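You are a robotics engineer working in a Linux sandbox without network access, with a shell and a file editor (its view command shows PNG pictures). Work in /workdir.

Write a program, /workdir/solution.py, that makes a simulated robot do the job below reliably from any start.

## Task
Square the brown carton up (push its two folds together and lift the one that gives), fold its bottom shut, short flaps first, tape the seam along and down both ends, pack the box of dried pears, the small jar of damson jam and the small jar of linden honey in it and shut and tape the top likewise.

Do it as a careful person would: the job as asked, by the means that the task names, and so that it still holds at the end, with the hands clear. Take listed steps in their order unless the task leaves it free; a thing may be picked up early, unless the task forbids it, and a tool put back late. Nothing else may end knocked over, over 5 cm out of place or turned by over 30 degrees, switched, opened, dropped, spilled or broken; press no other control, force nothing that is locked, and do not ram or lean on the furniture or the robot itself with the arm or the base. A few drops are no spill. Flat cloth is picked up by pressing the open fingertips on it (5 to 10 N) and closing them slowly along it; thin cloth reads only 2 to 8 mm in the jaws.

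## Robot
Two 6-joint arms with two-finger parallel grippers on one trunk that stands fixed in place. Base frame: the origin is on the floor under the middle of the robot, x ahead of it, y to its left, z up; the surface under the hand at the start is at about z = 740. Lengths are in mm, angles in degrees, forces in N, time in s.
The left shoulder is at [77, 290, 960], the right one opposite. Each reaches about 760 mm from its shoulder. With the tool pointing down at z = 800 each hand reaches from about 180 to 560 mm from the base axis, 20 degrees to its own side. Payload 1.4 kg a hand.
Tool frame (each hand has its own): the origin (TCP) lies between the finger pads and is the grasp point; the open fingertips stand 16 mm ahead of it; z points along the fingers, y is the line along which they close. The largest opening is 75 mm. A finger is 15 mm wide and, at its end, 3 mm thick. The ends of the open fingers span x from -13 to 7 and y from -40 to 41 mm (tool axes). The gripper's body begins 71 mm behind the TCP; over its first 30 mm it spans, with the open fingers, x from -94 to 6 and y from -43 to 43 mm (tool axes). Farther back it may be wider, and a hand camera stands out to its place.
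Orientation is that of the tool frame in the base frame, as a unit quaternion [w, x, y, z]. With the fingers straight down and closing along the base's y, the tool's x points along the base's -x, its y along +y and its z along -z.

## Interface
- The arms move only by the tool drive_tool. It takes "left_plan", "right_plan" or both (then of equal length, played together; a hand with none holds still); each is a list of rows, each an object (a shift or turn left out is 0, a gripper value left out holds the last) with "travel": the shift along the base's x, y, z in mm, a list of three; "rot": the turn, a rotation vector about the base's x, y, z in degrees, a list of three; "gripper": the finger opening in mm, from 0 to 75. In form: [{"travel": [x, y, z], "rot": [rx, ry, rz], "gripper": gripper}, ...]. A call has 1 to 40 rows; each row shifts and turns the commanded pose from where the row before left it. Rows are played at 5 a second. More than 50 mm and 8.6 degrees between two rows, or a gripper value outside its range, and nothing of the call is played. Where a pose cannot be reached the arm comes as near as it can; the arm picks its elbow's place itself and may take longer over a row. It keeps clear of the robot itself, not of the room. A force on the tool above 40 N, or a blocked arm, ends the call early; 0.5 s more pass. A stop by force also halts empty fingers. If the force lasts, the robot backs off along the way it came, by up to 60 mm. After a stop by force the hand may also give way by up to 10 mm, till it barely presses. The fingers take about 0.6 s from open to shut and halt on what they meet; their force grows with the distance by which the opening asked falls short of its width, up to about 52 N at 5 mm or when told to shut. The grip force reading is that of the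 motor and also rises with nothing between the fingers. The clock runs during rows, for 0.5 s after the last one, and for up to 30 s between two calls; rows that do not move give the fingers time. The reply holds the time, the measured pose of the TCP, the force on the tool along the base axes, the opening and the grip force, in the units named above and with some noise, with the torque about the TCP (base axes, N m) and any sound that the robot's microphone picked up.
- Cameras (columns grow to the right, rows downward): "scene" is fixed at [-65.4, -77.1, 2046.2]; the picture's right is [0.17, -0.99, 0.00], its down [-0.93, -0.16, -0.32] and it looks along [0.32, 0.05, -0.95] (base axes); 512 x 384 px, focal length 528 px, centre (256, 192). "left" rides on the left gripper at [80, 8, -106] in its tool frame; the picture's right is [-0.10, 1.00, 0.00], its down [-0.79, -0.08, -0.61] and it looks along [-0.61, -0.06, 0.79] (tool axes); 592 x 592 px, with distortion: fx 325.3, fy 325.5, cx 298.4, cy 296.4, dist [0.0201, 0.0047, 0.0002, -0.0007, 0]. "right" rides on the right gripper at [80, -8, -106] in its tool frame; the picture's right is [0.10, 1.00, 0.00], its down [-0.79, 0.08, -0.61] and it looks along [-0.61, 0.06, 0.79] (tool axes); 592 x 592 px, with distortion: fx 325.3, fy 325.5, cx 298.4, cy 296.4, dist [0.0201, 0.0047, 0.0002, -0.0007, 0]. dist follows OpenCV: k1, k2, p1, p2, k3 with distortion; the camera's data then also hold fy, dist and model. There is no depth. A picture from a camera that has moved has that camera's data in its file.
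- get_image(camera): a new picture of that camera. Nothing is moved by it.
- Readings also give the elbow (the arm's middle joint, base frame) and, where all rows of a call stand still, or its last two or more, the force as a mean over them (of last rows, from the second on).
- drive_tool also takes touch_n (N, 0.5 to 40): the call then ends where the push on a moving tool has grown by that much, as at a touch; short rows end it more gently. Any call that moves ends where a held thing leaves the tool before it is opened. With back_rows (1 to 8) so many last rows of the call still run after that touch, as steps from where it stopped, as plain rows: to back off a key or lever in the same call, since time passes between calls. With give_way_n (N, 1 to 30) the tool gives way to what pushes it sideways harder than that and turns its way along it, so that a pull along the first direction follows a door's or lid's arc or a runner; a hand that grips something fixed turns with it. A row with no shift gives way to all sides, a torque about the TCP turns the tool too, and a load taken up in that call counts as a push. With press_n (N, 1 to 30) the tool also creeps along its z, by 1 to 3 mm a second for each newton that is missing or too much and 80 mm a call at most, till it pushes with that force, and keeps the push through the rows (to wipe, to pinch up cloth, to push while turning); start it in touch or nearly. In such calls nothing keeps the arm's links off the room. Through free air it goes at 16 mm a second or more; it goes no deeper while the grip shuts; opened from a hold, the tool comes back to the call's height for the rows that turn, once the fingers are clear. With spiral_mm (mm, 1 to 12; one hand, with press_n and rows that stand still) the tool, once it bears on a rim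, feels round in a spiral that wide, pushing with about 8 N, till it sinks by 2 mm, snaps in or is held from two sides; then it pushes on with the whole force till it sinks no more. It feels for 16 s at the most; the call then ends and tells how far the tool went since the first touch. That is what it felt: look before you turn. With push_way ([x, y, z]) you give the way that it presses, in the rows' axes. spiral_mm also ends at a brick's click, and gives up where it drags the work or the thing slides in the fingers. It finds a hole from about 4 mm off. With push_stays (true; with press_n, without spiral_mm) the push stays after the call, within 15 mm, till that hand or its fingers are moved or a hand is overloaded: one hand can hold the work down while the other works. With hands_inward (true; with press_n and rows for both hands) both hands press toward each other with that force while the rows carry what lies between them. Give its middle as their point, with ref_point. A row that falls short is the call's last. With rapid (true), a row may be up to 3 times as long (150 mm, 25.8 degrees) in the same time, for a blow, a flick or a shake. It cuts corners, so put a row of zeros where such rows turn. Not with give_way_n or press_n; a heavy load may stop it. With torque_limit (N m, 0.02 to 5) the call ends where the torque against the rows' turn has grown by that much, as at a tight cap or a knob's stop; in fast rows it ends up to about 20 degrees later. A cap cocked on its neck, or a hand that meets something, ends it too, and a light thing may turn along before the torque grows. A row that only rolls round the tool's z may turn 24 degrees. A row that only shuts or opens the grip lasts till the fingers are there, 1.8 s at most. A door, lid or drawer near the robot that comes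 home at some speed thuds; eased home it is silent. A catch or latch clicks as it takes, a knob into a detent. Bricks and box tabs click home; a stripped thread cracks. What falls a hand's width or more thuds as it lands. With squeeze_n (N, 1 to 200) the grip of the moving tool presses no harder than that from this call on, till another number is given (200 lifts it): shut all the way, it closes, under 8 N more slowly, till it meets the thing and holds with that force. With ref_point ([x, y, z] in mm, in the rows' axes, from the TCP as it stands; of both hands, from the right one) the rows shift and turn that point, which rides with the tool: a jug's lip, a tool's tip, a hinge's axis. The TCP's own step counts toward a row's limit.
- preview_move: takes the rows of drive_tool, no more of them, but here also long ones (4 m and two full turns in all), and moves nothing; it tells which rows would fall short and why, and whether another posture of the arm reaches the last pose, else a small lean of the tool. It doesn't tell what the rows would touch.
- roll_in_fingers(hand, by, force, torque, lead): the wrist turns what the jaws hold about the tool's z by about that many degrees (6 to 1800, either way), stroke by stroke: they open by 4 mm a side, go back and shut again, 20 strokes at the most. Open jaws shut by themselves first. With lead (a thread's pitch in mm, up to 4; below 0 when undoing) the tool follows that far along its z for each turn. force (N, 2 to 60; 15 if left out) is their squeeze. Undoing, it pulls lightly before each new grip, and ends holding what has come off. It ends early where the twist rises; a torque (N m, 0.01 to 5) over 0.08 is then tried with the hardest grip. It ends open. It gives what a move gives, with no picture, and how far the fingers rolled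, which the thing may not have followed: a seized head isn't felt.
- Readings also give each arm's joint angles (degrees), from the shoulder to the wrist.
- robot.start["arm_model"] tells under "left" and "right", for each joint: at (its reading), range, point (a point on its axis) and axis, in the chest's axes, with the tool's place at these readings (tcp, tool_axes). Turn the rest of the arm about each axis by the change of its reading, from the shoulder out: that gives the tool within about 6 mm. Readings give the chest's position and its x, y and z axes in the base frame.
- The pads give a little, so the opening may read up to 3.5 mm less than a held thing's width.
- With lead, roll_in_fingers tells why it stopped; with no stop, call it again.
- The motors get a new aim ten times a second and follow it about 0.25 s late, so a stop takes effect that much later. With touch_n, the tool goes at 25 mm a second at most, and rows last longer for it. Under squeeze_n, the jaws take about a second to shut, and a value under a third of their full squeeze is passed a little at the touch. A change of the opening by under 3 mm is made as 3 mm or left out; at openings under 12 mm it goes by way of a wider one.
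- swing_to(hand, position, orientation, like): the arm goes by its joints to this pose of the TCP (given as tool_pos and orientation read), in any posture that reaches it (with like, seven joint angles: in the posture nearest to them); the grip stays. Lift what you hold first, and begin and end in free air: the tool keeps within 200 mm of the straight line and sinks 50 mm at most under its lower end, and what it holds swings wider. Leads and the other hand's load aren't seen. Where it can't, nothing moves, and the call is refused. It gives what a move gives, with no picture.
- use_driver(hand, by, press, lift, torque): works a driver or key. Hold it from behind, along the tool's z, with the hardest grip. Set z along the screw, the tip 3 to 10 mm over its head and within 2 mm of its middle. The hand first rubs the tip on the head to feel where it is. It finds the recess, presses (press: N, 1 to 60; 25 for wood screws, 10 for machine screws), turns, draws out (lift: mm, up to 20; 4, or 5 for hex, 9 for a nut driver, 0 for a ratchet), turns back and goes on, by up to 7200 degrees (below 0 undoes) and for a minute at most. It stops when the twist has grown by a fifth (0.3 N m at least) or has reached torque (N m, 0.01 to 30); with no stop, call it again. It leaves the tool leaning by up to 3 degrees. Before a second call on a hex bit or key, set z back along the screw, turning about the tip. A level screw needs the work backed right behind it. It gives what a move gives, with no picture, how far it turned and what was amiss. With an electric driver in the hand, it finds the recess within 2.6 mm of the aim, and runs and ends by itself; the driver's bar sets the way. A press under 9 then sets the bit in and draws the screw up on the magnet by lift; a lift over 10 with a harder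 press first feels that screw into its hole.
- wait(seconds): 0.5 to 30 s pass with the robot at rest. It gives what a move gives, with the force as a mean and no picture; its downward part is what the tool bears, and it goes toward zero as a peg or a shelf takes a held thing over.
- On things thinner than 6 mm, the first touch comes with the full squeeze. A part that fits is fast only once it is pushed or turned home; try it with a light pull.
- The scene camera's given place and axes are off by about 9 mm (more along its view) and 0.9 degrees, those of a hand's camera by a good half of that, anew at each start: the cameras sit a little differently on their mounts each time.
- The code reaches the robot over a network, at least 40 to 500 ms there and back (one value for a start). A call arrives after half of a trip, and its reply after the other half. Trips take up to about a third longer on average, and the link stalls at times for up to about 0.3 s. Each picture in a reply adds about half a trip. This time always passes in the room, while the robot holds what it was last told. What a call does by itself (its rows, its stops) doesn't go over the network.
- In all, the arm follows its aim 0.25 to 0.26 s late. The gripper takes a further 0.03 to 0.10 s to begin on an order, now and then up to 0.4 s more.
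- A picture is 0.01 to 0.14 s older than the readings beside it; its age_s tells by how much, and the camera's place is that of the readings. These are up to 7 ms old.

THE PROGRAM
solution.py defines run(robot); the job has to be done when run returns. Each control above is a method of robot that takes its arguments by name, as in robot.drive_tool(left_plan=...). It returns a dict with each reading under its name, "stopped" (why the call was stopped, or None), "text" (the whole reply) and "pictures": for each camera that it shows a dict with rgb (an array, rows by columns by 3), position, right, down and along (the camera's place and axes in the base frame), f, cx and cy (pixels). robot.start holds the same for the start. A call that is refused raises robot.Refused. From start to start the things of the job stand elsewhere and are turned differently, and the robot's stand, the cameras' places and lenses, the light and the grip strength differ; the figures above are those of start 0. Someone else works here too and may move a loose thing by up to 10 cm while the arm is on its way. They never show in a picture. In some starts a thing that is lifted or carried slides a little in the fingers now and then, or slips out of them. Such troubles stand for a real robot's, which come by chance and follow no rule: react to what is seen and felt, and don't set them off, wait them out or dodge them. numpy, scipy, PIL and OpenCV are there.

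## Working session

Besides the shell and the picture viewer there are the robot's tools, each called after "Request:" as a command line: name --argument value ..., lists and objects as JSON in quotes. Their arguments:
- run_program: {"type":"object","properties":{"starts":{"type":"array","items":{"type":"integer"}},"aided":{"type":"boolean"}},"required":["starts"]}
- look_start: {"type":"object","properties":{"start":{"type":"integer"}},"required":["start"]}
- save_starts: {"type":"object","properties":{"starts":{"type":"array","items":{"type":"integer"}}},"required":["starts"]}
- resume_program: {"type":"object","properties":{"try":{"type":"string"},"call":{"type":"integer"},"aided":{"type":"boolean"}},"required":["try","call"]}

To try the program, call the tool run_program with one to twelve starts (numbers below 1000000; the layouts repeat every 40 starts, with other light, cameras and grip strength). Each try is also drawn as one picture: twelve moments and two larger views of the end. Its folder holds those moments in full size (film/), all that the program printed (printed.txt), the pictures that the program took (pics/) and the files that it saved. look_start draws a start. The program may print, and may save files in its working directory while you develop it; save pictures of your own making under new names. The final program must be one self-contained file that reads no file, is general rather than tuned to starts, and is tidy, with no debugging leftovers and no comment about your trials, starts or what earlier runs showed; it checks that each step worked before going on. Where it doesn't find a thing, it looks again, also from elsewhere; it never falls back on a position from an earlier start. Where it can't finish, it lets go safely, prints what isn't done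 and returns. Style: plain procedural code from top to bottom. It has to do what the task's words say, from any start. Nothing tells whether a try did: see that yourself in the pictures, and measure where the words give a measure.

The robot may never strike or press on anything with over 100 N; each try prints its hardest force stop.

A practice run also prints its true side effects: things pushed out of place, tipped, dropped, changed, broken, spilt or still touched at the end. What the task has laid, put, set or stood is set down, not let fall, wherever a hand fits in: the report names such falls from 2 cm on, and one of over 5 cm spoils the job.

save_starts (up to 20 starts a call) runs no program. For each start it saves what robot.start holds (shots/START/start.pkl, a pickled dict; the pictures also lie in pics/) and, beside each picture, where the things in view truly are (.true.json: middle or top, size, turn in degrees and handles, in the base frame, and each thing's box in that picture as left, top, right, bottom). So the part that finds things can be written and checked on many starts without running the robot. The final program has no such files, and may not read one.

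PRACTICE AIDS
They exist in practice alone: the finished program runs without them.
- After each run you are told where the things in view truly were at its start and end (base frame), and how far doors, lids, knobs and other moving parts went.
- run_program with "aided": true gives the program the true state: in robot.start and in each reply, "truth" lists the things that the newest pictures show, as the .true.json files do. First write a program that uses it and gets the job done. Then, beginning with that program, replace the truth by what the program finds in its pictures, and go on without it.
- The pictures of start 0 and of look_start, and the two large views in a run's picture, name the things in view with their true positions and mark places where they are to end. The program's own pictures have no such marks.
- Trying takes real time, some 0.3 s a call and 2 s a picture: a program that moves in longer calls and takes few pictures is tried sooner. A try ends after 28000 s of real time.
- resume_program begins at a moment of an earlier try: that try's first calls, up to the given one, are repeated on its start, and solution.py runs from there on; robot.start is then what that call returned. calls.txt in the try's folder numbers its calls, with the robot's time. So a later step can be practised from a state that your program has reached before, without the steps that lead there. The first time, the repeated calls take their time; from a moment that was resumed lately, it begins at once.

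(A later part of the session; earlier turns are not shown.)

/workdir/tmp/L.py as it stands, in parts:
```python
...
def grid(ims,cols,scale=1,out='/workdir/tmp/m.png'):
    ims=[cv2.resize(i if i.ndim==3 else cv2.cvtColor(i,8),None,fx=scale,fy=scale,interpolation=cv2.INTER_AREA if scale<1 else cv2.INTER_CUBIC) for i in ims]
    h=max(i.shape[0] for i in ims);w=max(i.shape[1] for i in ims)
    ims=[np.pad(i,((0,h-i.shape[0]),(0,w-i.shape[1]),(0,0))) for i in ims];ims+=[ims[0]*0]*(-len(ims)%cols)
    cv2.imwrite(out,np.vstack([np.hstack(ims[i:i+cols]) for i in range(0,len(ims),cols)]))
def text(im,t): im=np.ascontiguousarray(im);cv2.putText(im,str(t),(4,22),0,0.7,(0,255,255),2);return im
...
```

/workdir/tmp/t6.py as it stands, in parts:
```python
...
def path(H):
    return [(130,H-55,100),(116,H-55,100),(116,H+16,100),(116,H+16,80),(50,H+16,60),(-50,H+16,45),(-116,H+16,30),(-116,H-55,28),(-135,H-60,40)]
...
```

```bash
cd /workdir; cat dev/f.py dev/g.py dev/h.py
```

```text
# ---------------------------------------------------------------- taping

ROLLER = vec(141.5, -50.5, 29)                       # the gun's roller, in the axes of the lying gun


def gun_grasps(pose, way, places, tilts):
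    """Grasps of the gun's handle with the hand's camera behind it (-1), or over its nose as needed for taping (1).

    On an overturned gun, the broad side of the fingers keeps behind the side plate."""
    nose = turn(UP, pose[2]) @ X
    return [grasp_at(pose, vec(along, -18 * ROOM["face"], 7), frame(nose * np.tan(np.radians(tilt)) - UP, way * nose), TIP)
            for along in places for tilt in tilts if ROOM["face"] and (max(way, ROOM["face"]) > 0 or along < tilt - 105)]


def off_carton(*waypoints):
    """Whether the hand keeps clear of the standing carton."""
    points = np.vstack([HAND @ w["R"].T + w["p"] for w in waypoints]) - spot_of(ROOM["carton"])
    return (np.abs(points @ turn(UP, ROOM["carton"][2])) > (120, 90, ROOM["clear"] - TABLE - 15)).any(1).all()


def gun_stand():
    """Where the gun lies between its uses: clear of the work, and turned so that the right hand can take it for taping."""
    return vec(ROOM["work"] - 5, -550, 42)


def gun_on_end():
    return rolling(vec(ROOM["work"] + 25, -420, -68), 0, 0, 48, 100)


def hold_gun(foot, axes):
    """Note where the gun's foot and axes are in those of the right hand."""
    ROOM["held"], ARM["right"]["load"] = (foot, axes), (3.8, foot + axes @ vec(10, 0, 29))


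def lay_gun(robot, goal):
    go(robot, right=holding_gun(goal, 16), speed=70, exact=True)
    go(robot, right=holding_gun(goal, -1), speed=25)
    let_go(robot, "right", 55)
    ROOM["gun"], ROOM["astray"]["gun"] = goal, False


def carry_gun(robot, goal):
    """Carry the held gun close over the table, as far toward a pose as the arm allows, and lay it down."""
    start, angle = ROOM["gun"], wrap(goal[2] - ROOM["gun"][2])
    courses = [np.linspace(start, (*(start + share * (goal - start))[:2], start[2] + part * whole), 9) + np.outer((0, 2, 3, 3, 3, 3, 3, 2, 0), bow * X)
               for share in (1, 0.6, 0.3) for part in (1, 0.6, 0.3, 0) for whole in (angle, angle - np.copysign(360, angle))
               for bow in (0, 6, 12) if abs(whole) < 250]
    course = max(courses, key=lambda poses: min(2, margin("right", *[holding_gun(p, 18) for p in poses])))
    go(robot, right=[holding_gun(p, 18) for p in course], speed=70, spin=25)
    lay_gun(robot, course[-1])


def nudge_gun(robot):
    """Draw the gun nearer with a fingertip on its roll or behind its handle, or behind its roll if it stands on an edge."""
    pose, ahead = ROOM["gun"], unit(outward("right", ROOM["gun"]))
    across, hub = turn(UP, pose[2]) @ Y, spot_of(pose, ROLL * (1, ROOM["face"], 1) + 55 * UP)
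    behind, pull = np.copysign(1, across @ ahead) * across, vec(ROOM["work"] + 10, -470, hub[2]) - hub
    point = spot_of(pose, (-70, -18 * ROOM["face"], 15)) if ROOM["face"] else spot_of(pose, (35, 0, 80)) + 25 * behind
    # A steep finger takes the roll along by its rubber; a flat one reaches farther but has to hook over a rim.
    rims = [hub + 69 * ahead - 10 * UP, spot_of(pose, (-45, -18 * ROOM["face"], 30)) + 24 * behind][:1 + (behind @ ahead > 0.8)]
    holds = [(dip, 0, hub + 25 * unit(pull)) for dip in (83, 76, 69, 62)] + list(itertools.product(range(52, 20, -6), (90, -90), rims))

    def options():
        for dip, roll, spot in holds if ROOM["face"] else ():
            on, end = (at(spot + share * pull, tool(bearing(ahead), dip, roll), 0, -7 * UP) for share in (0, 0.5 if roll else 0.85))
            yield [moved(on, 35 * UP, 0), *dragging([on, end], 4), moved(end), moved(end, 50 * UP)]
        for dip, roll in itertools.product(range(83, 40, -7), (0, 90 * np.sign(-across @ ahead))):
            start, end = point + (32 + 30 * (behind @ ahead) / np.tan(np.radians(dip))) * behind, point - 85 * unit(behind + 0.7 * ahead)
            yield [at(tip, tool(bearing(ahead), dip, roll), 0) for tip in (start + 50 * UP, start, end, end + 12 * behind + 60 * UP)]

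    ROOM["astray"]["gun"] = True
    follow_paths(robot, {"right": first_fit("right", options(), 3)}, TABLE + 260)


def tip_gun(robot):
    """Take the gun that stands on an edge by its roll or handle, lead it to a free place, and lean it over onto its side plate."""
    pose, (hub, roll, handle, corners) = ROOM["gun"], ROOM["lie"]
    pivot, holds = roll * X - 27 * hub, ((roll - 2 * hub, 38), (handle, 6))
    for swerve, tilt, way, (point, depth) in itertools.product(around(0, -180, 180, 30), around(0, -48, 48, 12), (1, -1), holds):
        R = frame(X * np.tan(np.radians(tilt)) - UP, way * X)
        tcp, start, end = point - depth * R @ UP, vec(*spot_of(pose, pivot)[:2], pose[2]), vec(ROOM["work"] + 30, -460, pose[2] + swerve)
        path = [at(spot_of(p), turn(UP, p[2]) @ turn(np.cross(hub, UP), lean) @ R, spot=(pivot - tcp) @ R)
                for p, lean in ((start, 0), (end - swerve * UP, 0), (end - swerve / 2 * UP, 0), (end, 0), (end, 25), (end, 50))]
        whole = [backed(path[0], 50, 75), *path, backed(path[-1], 50)]
        if cdist(HAND[HAND[:, 2] < -58], (corners - tcp) @ R).min() > 28 and off_carton(*whole) and margin("right", *whole) > 3:
            ROOM["astray"]["gun"] = True
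            travel(robot, TABLE + 260, right=whole[0])
            go(robot, right=path[0], speed=28)
            if grip(robot, "right", 0, 30) > 20:
                go(robot, right=path, speed=60, spin=20)
            let_go(robot, "right", ARM["right"]["gap"] / 2 + 37)
            return
    nudge_gun(robot)


def flip_gun(robot):
    """Turn the overturned gun over its nose: it pivots in slack fingers while it leans on the table, and is held fast between."""
    def tipped(angle, lean, lift):
        cos, sin = np.cos(np.radians(angle)), np.sin(np.radians(angle))
        place = pose - np.interp(angle, (48, 132), (0, 38)) * UP
        W = turn(UP, place[2]) @ turn(X, np.interp(angle, (48, 90, 132), (0, 25, 0)))
        height = 29 * abs(cos) + 12 * sin - (W @ turn(Y, angle) @ (ROLLER * (1, ROOM["face"], 1) - handle))[2] + lift
        return at(spot_of(place, handle * (cos, 1, 0) + height * UP), W @ turn(Y, 21 - lean) @ axes.T, spot=foot + axes @ handle)

    if not pick(robot, "gun", lambda place: gun_grasps(place, -1, (-102,), (21,))):
        raise Trouble("the overturned tape gun is out of reach")
    pose, (foot, axes), handle = ROOM["gun"], ROOM["held"], vec(-110, -18 * ROOM["face"], 29)
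    for weight, squeeze, steps in ((2, 6, ((0, 21, 0), (48, 33, 0))), (3.8, 200, ((48, 33, 14), (132, -51, 14))), (2, 6, ((132, -51, 0), (180, -15, 0)))):
        ARM["right"]["load"] = (weight, TIP)
        grip(robot, "right", 0, squeeze)
        go(robot, right=[tipped(*step) for step in np.linspace(*steps, 7)], speed=70, spin=25)
        dbg('tipped')
    let_go(robot, "right", 55)


def move_gun(robot, goal):
    """Bring the lying gun to a pose, the right way up."""
    def grasps(pose):
        ways = gun_grasps(pose, -1, (-60, -80, -100), around(15, -15, 45, 6)) + gun_grasps(pose, 1, (-52, -80), around(1, -23, 13, 6))
        return sorted(filter(off_carton, ways), key=lambda w: -min(4, margin("right", carried(w, pose, aim), carried(w, pose, aim, 18))) // 4)

    if ROOM["astray"].get("gun"):
        seek_gun(robot)
    for _ in range(12):
        aim = goal if ROOM["face"] > 0 else vec(400, -458, -99)
        if not ROOM["face"]:
            tip_gun(robot)
        elif length((ROOM["gun"] - aim)[:2]) < 22 and abs(wrap(ROOM["gun"][2] - aim[2])) < 7:
            if ROOM["face"] > 0:
                return
            flip_gun(robot)
        elif pick(robot, "gun", grasps):
            carry_gun(robot, aim)
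        else:
            nudge_gun(robot)
        seek_gun(robot)
    raise Trouble("the tape gun could not be brought to its place")


def raise_gun(robot, pose):
    """Take the gun for taping, turn it nose down close over the table, and lift it beside the carton."""
    if not pick(robot, "gun", lambda place: gun_grasps(place, 1, (-52,), (1, 6, -4, 11))):
        raise Trouble("the tape gun is out of reach")
    check_gun(robot)
    go(robot, right=holding_gun(ROOM["gun"], 30), speed=60)
    go(robot, right=swing("right", gun_on_end()), speed=120)
    check_gun(robot)
    go(robot, right=gun_ready(pose), speed=90)


def rolling(pose, hinge, along, height, pitch, forward=0, down=0, aside=0):
    """The gun's roller at a place along the seam and above the flaps' folds, its nose pitched down."""
    W, (foot, axes) = turn(UP, pose[2]), ROOM["held"]
    return at(spot_of(pose, (along, aside, hinge + height)), W @ turn(Y, pitch) @ turn(X, 90) @ axes.T, None,
              W @ vec(forward, 0, -down), foot + axes @ ROLLER)


def shift_roller(error):
    """Note that the roller lies this far from where it was reckoned to be, as the gun has turned or slid in the fingers."""
    foot, axes = ROOM["held"]
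    reckoned = foot + axes @ ROLLER
    found = reckoned + ARM["right"]["R"].T @ error
    axes = twist(np.degrees(np.cross(unit(reckoned), unit(found)))) @ axes
    ROOM["held"] = (found - axes @ ROLLER, axes)


def aim_roller(robot, pose, hinge):
    """Hold the roller beyond the seam's far end, where the left camera sees how far off the seam it is."""
    before = take(robot, "left")
    for _ in range(3):
        hover = rolling(pose, hinge, 130, 36, 100)
        go(robot, right=[hover] * 3, speed=80)
        error = find_roller(before, take(robot, "left"), where("right", hover["spot"]), turn(UP, pose[2]))
        dbg('aim',error if error is None else turn(UP,-pose[2])@error)
        if error is None:
            return
        shift_roller(error)
        if length(error) < 12:
            return


def tape_seam(robot, pose, hinge):
    """With the left hand holding the flaps shut, roll tape up the far end and along the seam past its middle.

    Gives how often the tape was heard to unreel on the end wall."""
    def on_flaps(along, height, opening=None, down=0):
        return at(spot_of(pose, (along, 0, hinge + height)), tool(pose[2], 54), opening, -down * UP)

    def roll(*steps):
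        return both(robot, *[against("left", rolling(pose, hinge, *step)) for step in steps], speed=40, spin=20).count("rip")

    travel(robot, TABLE + hinge + 80, left=on_flaps(-35, 62, 66))
    go(robot, left=[on_flaps(-35, *step) for step in ((36, 66), (20, 60, 6), (8, 55, 10), (8, 55, 16))], speed=40)
    dbg('held')
    if where("left")[2] > TABLE + hinge + 20:
        raise Trouble("the flaps do not lie flat")
    aim_roller(robot, pose, hinge)
    go(robot, right=[rolling(pose, hinge, *step) for step in ((150, 20, 102), (150, -30, 104), (134, -46, 108))], speed=80, exact=True)
    rips, seam = 0, turn(UP, pose[2]) @ X
    for force, aside in ((5, 0), (6.5, -8), (8, 8)):
        if rips < 2:
            rips += roll(*[(along, -46, 108, -push, 0, aside) for along, push in ((122, 0), (116, 2), (116, force))])
            shift_roller(seam * np.clip((spot_of(pose, 116 * X) - where("right", ARM["right"]["goal"]["spot"])) @ seam, -20, 20))
            dbg('end',rips,gunerr(pose,hinge))
            rips += roll((116, -8, 108, -force, 0, aside), (120, -8, 108, 0, 0, aside))
    roll((122, 12, 106), (108, 24, 102), (94, 24, 98), (92, 16, 98, 0, 2), (92, 16, 98, 0, 5))
    dbg('top',rips,gunerr(pose,hinge))
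    roll((24, 16, 98, -1, 5))
    go(robot, left=[on_flaps(-35, 8), on_flaps(-35, 18), on_flaps(-76, 18), on_flaps(-76, 8, 55, 8)], speed=60)
    roll((-22, 16, 98, -1, 5))
    dbg('seam',gunerr(pose,hinge))
    go(robot, right=[rolling(pose, hinge, *step) for step in ((-20, 45, 100), (110, 45, 100, 0, 0, -40))] + [gun_ready(pose)], speed=90)
    go(robot, left=[on_flaps(-76, 8), raised("left", on_flaps(-76, 60), 0)], speed=60)
    return rips


def lower_gun(robot):
    check_gun(robot)
    go(robot, right=gun_on_end(), speed=90)
    go(robot, right=swing("right", holding_gun(gun_stand(), 30)), speed=120)
    lay_gun(robot, gun_stand())


def check_gun(robot):
    """See how the gun sits in the fingers."""
    seen = find_held_gun(take(robot, "right"), ROOM["held"])
    if seen is None or ARM["right"]["gap"] < 15:
        raise Trouble("the tape gun slipped from the fingers")
    hold_gun(*seen)
    dbg('gun',seen[0]+seen[1]@ROLLER,gunerr())


def holding_gun(pose, lift):
    """The waypoint at which the held gun lies level above a pose."""
    return at(spot_of(pose, lift * UP), turn(UP, pose[2]) @ ROOM["held"][1].T, spot=ROOM["held"][0])


def tape(robot, upright, second):
    """Tape one half of the seam that is on top and down its end; for the second half, turn the carton round first."""
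    hinge, ROOM["clear"] = HINGE[upright], TABLE + HINGE[upright] + 70
    move_gun(robot, gun_stand())
    pose = turn_carton(robot, upright, work_pose()) if second else look_standing(robot, upright, FOLDED)
    raise_gun(robot, pose)
    ROOM["rips", upright, second] = ROOM.get(("rips", upright, second), 0) + tape_seam(robot, pose, hinge)
    lower_gun(robot)
    pose = look_standing(robot, upright, SHUT)
    top, wanted = (hinge + BOARD) * UP, np.arange(8) >= (0 if second else 4)
    seen = tape_seen(ROOM["views"], pose, top, Y)
    if not seen[wanted].all():
        seen |= tape_seen(look(robot, spot_of(pose, top), 400, 42, aside=15, height=TABLE + hinge + 60), pose, top, Y)
    dbg('taped',seen.astype(int))
    if not seen[wanted].all() or not ROOM["rips", upright, second]:
        raise Trouble("the tape did not stick all along")
    if not second:
        ROOM["carton"] = pose + (0, 0, 180)


def gun_ready(pose):
    """The gun held nose down beside the carton's far end."""
    return rolling(pose, HINGE[False], 150, 10, 100, aside=-110)


# ---------------------------------------------------------------- turning the carton over and packing it

def tumble(robot, pose, turns):
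    """Lift the carton by a fingertip on each end, a little off its middle, ease it through a quarter turn and set it down."""
    ahead, start, high, end = (28, 112, 163, 100) if turns == 2 else (-2 * turns, 75, 129, 84)
    # The carton has to stay on the table even if it swings through a half turn at once.
    goal = vec(max(ROOM["work"] - 44, ROOM["near"] + 66) if turns == 2 else ROOM["work"] + 5, -88, pose[2])
    # The fingertips' gap to the carton, their height, their roll together and against each other, and their push.
    steps = ((20, start, -27, 0, 0), (6, start, -27, 0, 0), (0, start, -27, 0, 2), (0, start, -27, 0, 7), (0, high, -27, 0, 7),
             (0, high, 27, 0, 7), (0, high, 12, 20, 7), (0, high, 12, -20, 7), (0, high, 12, 20, 7), (0, high - 8, 20, 0, 7),
             (0, end + 8, 27, 0, 7), (0, end - 2, 27, 0, 5), (0, end - 2, 27, 0, 0), (22, end + 8, 8, 0, 0), (24, 205, 0, 0, 0))

    def options(hand):
        def axes(dip, aside, middle, roll, rub=0):
            return tool(bearing(inward) + s * aside, dip, s * (np.sign(turns) * roll - middle) + rub)

        def slant(posture):
            """The fingertips' rubber meets the card only while this stays below 1."""
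            return max(np.abs(((inward @ axes(*posture, roll))[:2] - (0.2, 0)) / (0.37, 0.27)).max() for roll in (-27, 0, 27))

        s = SIDE[hand]
        inward = s * turn(UP, pose[2]) @ X
        for posture in sorted(itertools.product((12, 15, 18, 22, 26), range(0, 26, 5), (55, 65, 75, 85)), key=slant):
            path = [at(spot_of(place, (0, ahead, height)) - (104 + away) * inward, axes(*posture, roll, rub), 0, force * inward)
                    for place, (away, height, roll, rub, force) in zip([pose] * 5 + [goal] * 10, steps)]
            if all(hand_room(hand, w) > 5 and (HAND @ w["R"].T + w["p"])[:, 2].min() > TABLE + 10 for w in path):
                yield path

    follow_paths(robot, {hand: first_fit(hand, options(hand), 4) for hand in ARM}, TABLE + HINGE[False] + 40)


def turn_over(robot):
    """Turn the bottom-up carton upright in two quarter turns."""
    if "tumbling" not in ROOM:
        ROOM["tumbling"] = turn_carton(robot, False, vec(ROOM["work"] - 14, -78, -95))
    for aside in (-20, -20, -20, 0, 20, 0, -20):
        seen = find_tumbled(look(robot, spot_of(ROOM["carton"], 90 * UP), 440, 50, None, aside, TABLE + 230), ROOM["carton"])
        if seen:
            ROOM["carton"], turns = seen
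            dbg('turns',turns)
            if not turns:
                return
            tumble(robot, *seen)
    raise Trouble("the carton did not come upright")


def put_in(robot, pose, name, end):
    """Stand one of the goods on the carton's floor: a jar at either end (-1, 1), or the box across the middle (0)."""
    def inside(height, along=62):
        return at(spot_of(pose, (along * end, 0 if end else -8, 2 * BOARD + height)), tool(pose[2] + 90 + 90 * end, 90), spot=grasp["spot"])

    rest(robot, "right")
    park(robot, name, True)
    grasp = pick(robot, name, lambda place: packing_grasps(name, place))
    if grasp is None:
        raise Trouble("the %s is out of reach" % name)
    high = TABLE + HINGE[True] + 155
    go(robot, left=raised("left", grasp, TABLE + 130), speed=100)
    go(robot, left=over_to("left", raised("left", inside(0, 38), high - 5), high), speed=120, exact=True)
    for w in (raised("left", inside(125, 42), 0), inside(72), inside(40), inside(15)):
        go(robot, left=[w, w], speed=45)
        if off_goal("left")[2] > 14:
            raise Trouble("the %s met something on its way into the carton" % name)
        go(robot, left=w, exact=True)
    go(robot, left=inside(-3), speed=25)
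    dbg('down')
    let_go(robot, "left", 56)
    go(robot, left=raised("left", inside(135), 0), speed=80)


def lies_inside(robot, pose, name):
    """Whether a look from above shows one of the goods in the carton."""
    def within(grid):
        return (np.abs((grid - spot_of(pose)) @ turn(UP, pose[2]))[..., :2] < (95, 65)).all(-1)

    seen = find_good(look(robot, spot_of(pose, 60 * UP), 340, 82, ("left",)), name, within)
    dbg_inside(name,seen)
    return seen is not None and within(spot_of(seen))


def pack(robot, name, end):
    ROOM["clear"] = TABLE + HINGE[True] + 100
    pose = shift_carton(robot, True, OPEN, vec(ROOM["work"], 20, -126), 8 * abs(end))
    if ("carried", name) not in ROOM or not lies_inside(robot, pose, name):
        ROOM["carried", name] = True
        put_in(robot, pose, name, end)
        if not lies_inside(robot, pose, name):
            raise Trouble("the %s is not seen in the carton" % name)
    ROOM[name] = None


# ---------------------------------------------------------------- the job

def free_hands(robot):
    """Let go of the carton, put back what a hand carries, and draw both hands back."""
    for k, hand in enumerate(sorted(ARM, key=lambda hand: ARM[hand]["load"][0]) * 2):
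        arm, aside = ARM[hand], 30 * (k > 1) * SIDE[hand] * Y
        if k > 1 and length(where(hand, 0 * UP) - resting(hand)["p"]) < 30:
            continue
        try:
            pause(robot, 0.5)
            start_afresh(robot, hand)
            if arm["load"][0] and arm["gap"] > 12:
                go(robot, **{hand: first_fit(hand, ([moved(backed(arm["goal"], far), 15 * UP)] for far in (130, 80, 30, 0)))}, speed=60)
                travel(robot, TABLE + (250 if hand == "left" else 150), False, **{hand: raised(hand, moved(arm["taken"], 110 * UP), 0)})
                go(robot, **{hand: moved(arm["taken"])}, speed=28)
                let_go(robot, hand, 60)
            elif not arm["load"][0] and where(hand)[2] < TABLE + 260:
                grip(robot, hand, min(arm["gap"] + 20, 75))
                ways = [[moved(backed(arm["goal"], far), aside)] for far in (95, 70, 45, 25, 0)]
                go(robot, **{hand: first_fit(hand, [way for way in ways[:2] if hand_room(hand, way[0]) > 10] + ways[2:], 2)}, speed=60)
            arm["load"] = (0, TIP)
            travel(robot, TABLE + 270, False, **{hand: resting(hand)})
        except (Trouble, robot.Refused) as trouble:
            print("The %s hand could not be drawn back: %s." % (hand, trouble))


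def tidy_up(robot):
    move_gun(robot, ROOM["home"])
    rest(robot, *ARM)


STEPS = [("finding the things", survey),
         ("making room", make_room),
         ("squaring the carton up", stand_up),
         ("folding the bottom", fold, False),
         ("taping one half of the bottom", tape, False, False),
         ("taping the other half of the bottom", tape, False, True),
         ("turning the carton over", turn_over),
         *[("packing the " + name, pack, name, end) for name, end in zip(GOODS, (0, -1, 1))],
         ("folding the top", fold, True),
         ("taping one half of the top", tape, True, False),
         ("taping the other half of the top", tape, True, True),
         ("putting the tape gun back", tidy_up)]


def carry_out(robot, title, step, *details):
    """Do a step, and begin it anew after a mishap; gives whether it worked."""
    for _ in range(4):
        try:
            step(robot, *details)
            return True
        except (Trouble, robot.Refused) as trouble:
            print("Trouble in %s: %s." % (title, trouble))
            dbg_trouble()
            free_hands(robot)
            if any(arm["load"][0] for arm in ARM.values()):
                break
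    return False


def run(robot):
    note(robot.start)
    for hand in ARM:
        start_afresh(robot, hand)
    for done, step in enumerate(STEPS):
        if not carry_out(robot, *step):
            print("Not done: %s." % ", ".join(title for title, *_ in STEPS[done:]))
            return
    print("The carton is packed, shut and taped.")
```

```bash
cd /workdir; for s in 326 329 333; do echo == $s; ls runs/130_start$s; cat runs/130_start$s/printed.txt; ls runs/130_start$s/pics | grep png | tail -25 | tr '\n' ' '; done; cat mk.sh fin.sh; cat tmp/L.py
```

```text
== 326
calls.txt
film
film.png
pics
printed.txt
solution.py
Trouble in taping one half of the bottom: a move was stopped (stopped in row 11 (right hand): the held thing left the tool; the commanded pose is now the measured one).
Trouble in taping one half of the bottom: the gun could not be taken hold of.
Trouble in taping one half of the bottom: the gun could not be taken hold of.
Trouble in taping one half of the bottom: the gun could not be taken hold of.
Not done: taping one half of the bottom, taping the other half of the bottom, turning the carton over, packing the box of dried pears, packing the jar of damson jam, packing the jar of linden honey, folding the top, taping one half of the top, taping the other half of the top, putting the tape gun back.
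793_right.png 796_right.png 799_right.png 802_right.png 808_right.png 811_right.png 814_right.png 817_right.png 820_right.png 823_right.png 826_right.png 831_right.png 834_right.png 837_right.png 840_right.png 843_right.png 846_right.png 849_right.png 853_right.png 856_right.png 859_right.png 862_right.png 865_right.png 868_right.png 871_right.png == 329
calls.txt
film
film.png
pics
printed.txt
solution.py
Trouble in taping one half of the bottom: the tape did not stick all along.
Trouble in taping one half of the bottom: the tape did not stick all along.
Trouble in taping one half of the bottom: a move was stopped (stopped in row 1 (right hand): the held thing left the tool; the commanded pose is now the measured one).
Trouble in taping the other half of the bottom: the right hand cannot reach [ 554. -248. 1088.].
The right hand could not be drawn back: a move was stopped (stopped in row 10 (right hand): the held thing left the tool; the commanded pose is now the measured one).
Trouble in taping the other half of the bottom: a move was stopped (stopped in row 13 (right hand): the held thing left the tool; the commanded pose is now the measured one).
Trouble in taping the other half of the bottom: the gun could not be taken hold of.
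Trouble in taping the other half of the bottom: the gun could not be taken hold of.
Not done: taping the other half of the bottom, turning the carton over, packing the box of dried pears, packing the jar of damson jam, packing the jar of linden honey, folding the top, taping one half of the top, taping the other half of the top, putting the tape gun back.
921_right.png 924_right.png 928_right.png 932_right.png 935_right.png 938_right.png 941_right.png 944_right.png 947_right.png 949_right.png 952_right.png 955_right.png 958_right.png 961_right.png 964_right.png 967_right.png 971_right.png 974_right.png 977_right.png 980_right.png 983_right.png 986_right.png 990_right.png 995_right.png 998_right.png == 333
calls.txt
film
film.png
pics
printed.txt
solution.py
Trouble in packing the jar of damson jam: the jar of damson jam is out of reach.
Trouble in packing the jar of damson jam: the jar of damson jam could not be moved out of the way.
Trouble in packing the jar of damson jam: the jar of damson jam could not be moved out of the way.
Trouble in packing the jar of damson jam: the jar of damson jam could not be moved out of the way.
Not done: packing the jar of damson jam, packing the jar of linden honey, folding the top, taping one half of the top, taping the other half of the top, putting the tape gun back.
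455_right.png 463_left.png 464_right.png 474_left.png 475_right.png 478_left.png 479_right.png 490_left.png 491_right.png 495_left.png 519_left.png 522_left.png 523_right.png 528_left.png 531_left.png 534_left.png 545_left.png 546_right.png 549_left.png 564_left.png 565_right.png 568_left.png 582_left.png 583_right.png 586_left.png cd /workdir; cat $(ls dev/[a-h].py) dev/dbg.py "$@" > solution.py; [ -n "$NODRY" ] && python3 -m py_compile solution.py || python3 dev/dry.py
# the clean program: dev/[a-h].py without the debugging lines
cd /workdir; cat dev/[a-h].py | grep -vE '^\s*dbg(_[a-z]+)?\(' > ${1:-solution.py}; python3 -m py_compile ${1:-solution.py}; grep -n "dbg\|gunerr" ${1:-solution.py}; wc ${1:-solution.py}
# load dev modules for offline work:  from L import *
import os,glob,pickle,json,sys,time
for _f in 'abcdefgh':
    if os.path.exists(f'/workdir/dev/{_f}.py'): exec(compile(open(f'/workdir/dev/{_f}.py').read(),f'/workdir/dev/{_f}.py','exec'))
np.set_printoptions(precision=1,suppress=True,linewidth=170)
def shots(run):
    S=pickle.load(open(glob.glob(f'/workdir/runs/{run}')[0]+'/shots.pkl','rb'))
    for d in S:
        d['rgb']=cv2.imdecode(d.pop('png'),1);h,w=d['rgb'].shape[:2];d['open']=np.unpackbits(d['openp'])[:h*w].reshape(h,w)>0;d['maps']={}
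    return S
def draw(view,solids,col=(0,255,0),im=None):
    im=view['rgb'][:,:,::-1].copy() if im is None else im
    for s in solids:
        p,d=pixels(view,s)
        if d.min()>10: cv2.polylines(im,[cv2.convexHull(np.int32(p*16))],True,col,1,cv2.LINE_AA,4)
    return im
def grid(ims,cols,scale=1,out='/workdir/tmp/m.png'):
    ims=[cv2.resize(i if i.ndim==3 else cv2.cvtColor(i,8),None,fx=scale,fy=scale,interpolation=cv2.INTER_AREA if scale<1 else cv2.INTER_CUBIC) for i in ims]
    h=max(i.shape[0] for i in ims);w=max(i.shape[1] for i in ims)
    ims=[np.pad(i,((0,h-i.shape[0]),(0,w-i.shape[1]),(0,0))) for i in ims];ims+=[ims[0]*0]*(-len(ims)%cols)
    cv2.imwrite(out,np.vstack([np.hstack(ims[i:i+cols]) for i in range(0,len(ims),cols)]))
def text(im,t): im=np.ascontiguousarray(im);cv2.putText(im,str(t),(4,22),0,0.7,(0,255,255),2);return im
def surveyed(run):
    S=shots(run);ARM.update(S[min(13,len(S)-1)]['arm']);V=S[:12]
    for v in V: v['place'],v['axes']=camera_pose(v)
    return V,S[11]['truth']
def layout(s):
    T={}
    for c in('scene','left','right'):
        for t in json.load(open(f'/workdir/shots/{s}/pics/000_{c}.true.json'))['things']: T[t['name'].replace('brown carton ','')]=t
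    return T
def surveyed(run,k=16):
    S=shots(run);ARM.update(S[min(k,len(S)-1)]['arm']);V=S[:16]
    L=pickle.load(open(glob.glob(f'/workdir/runs/{run}')[0]+'/log.pkl','rb'));ARM.update(L[-1][3])
    for v in V: v['place'],v['axes']=camera_pose(v)
    balance(V);return V,S
def room(run):
    f=sorted(glob.glob(f'/workdir/runs/{run}/mark_*'),key=os.path.getmtime)[-1];g,kw,n=pickle.load(open(f,'rb'));ROOM.update(g['ROOM']);ARM.update(g['ARM']);return kw
def true_standing(T):
    a,b=vec(*T['brown carton']['centre']),vec(*T['back wall']['centre']);c=(a+b)/2;up=c[2]<830;k='top' if up else 'bottom'
    yaw=wrap(T['brown carton']['yaw']+70,180)-70;W=turn(UP,yaw)
    fl=[0]*4
    for n in('front','right','back','left'):
        t=T.get(f'{n} {k} flap')
        if t:
            s,m,_=W.T@(vec(*t['centre'])-c);i=(2 if m>0 else 0) if n in('front','back') else (1 if s>0 else 3);fl[i]=t['now']
    return vec(c[0],c[1],yaw),(bearing(b-a)-yaw)%180,vec(*fl),up
```

```bash
cd /workdir; tail -45 runs/130_start326/calls.txt | cut -c1-220; cat > tmp/mo.py <<'E'
import sys,glob,cv2,numpy as np
sys.path.insert(0,'/workdir/tmp')
from L import grid,text
run=sys.argv[1];cols=int(sys.argv[2]);sc=float(sys.argv[3])
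grid([text(cv2.imread(glob.glob(f'/workdir/runs/{run}/pics/{n}*.png')[0]),n) for n in sys.argv[4:]],cols,sc)
E
python3 tmp/mo.py 130_start326 4 0.7 849 853 856 859 862 865 868 871
```

```text
775 1379.8 s wait
776 1379.9 s get_image
777 1382.1 s drive_tool
778 1383.4 s wait
779 1383.5 s get_image
780 1385.3 s drive_tool
781 1386.6 s wait
782 1386.6 s get_image
783 1388.5 s drive_tool
784 1389.7 s wait
785 1389.8 s get_image
786 1392.4 s drive_tool
787 1393.7 s wait
788 1393.8 s get_image
789 1405.4 s drive_tool
790 1406.9 s drive_tool
791 1407.0 s get_image
792 1410.2 s drive_tool
793 1411.4 s wait
794 1411.5 s get_image
795 1414.2 s drive_tool
796 1415.4 s wait
797 1415.5 s get_image
798 1417.7 s drive_tool
799 1419.0 s wait
800 1419.1 s get_image
801 1420.9 s drive_tool
802 1422.2 s wait
803 1422.2 s get_image
804 1424.1 s drive_tool
805 1425.3 s wait
806 1425.4 s get_image
807 1428.0 s drive_tool
808 1429.3 s wait
809 1429.3 s get_image
810 1438.2 s wait
811 1438.9 s swing_to
812 1440.3 s drive_tool
813 1442.5 s drive_tool
814 1443.9 s drive_tool
815 1444.9 s wait
816 1445.7 s swing_to
817 1447.1 s drive_tool
818 1449.0 s drive_tool
819 1450.8 s drive_tool
```

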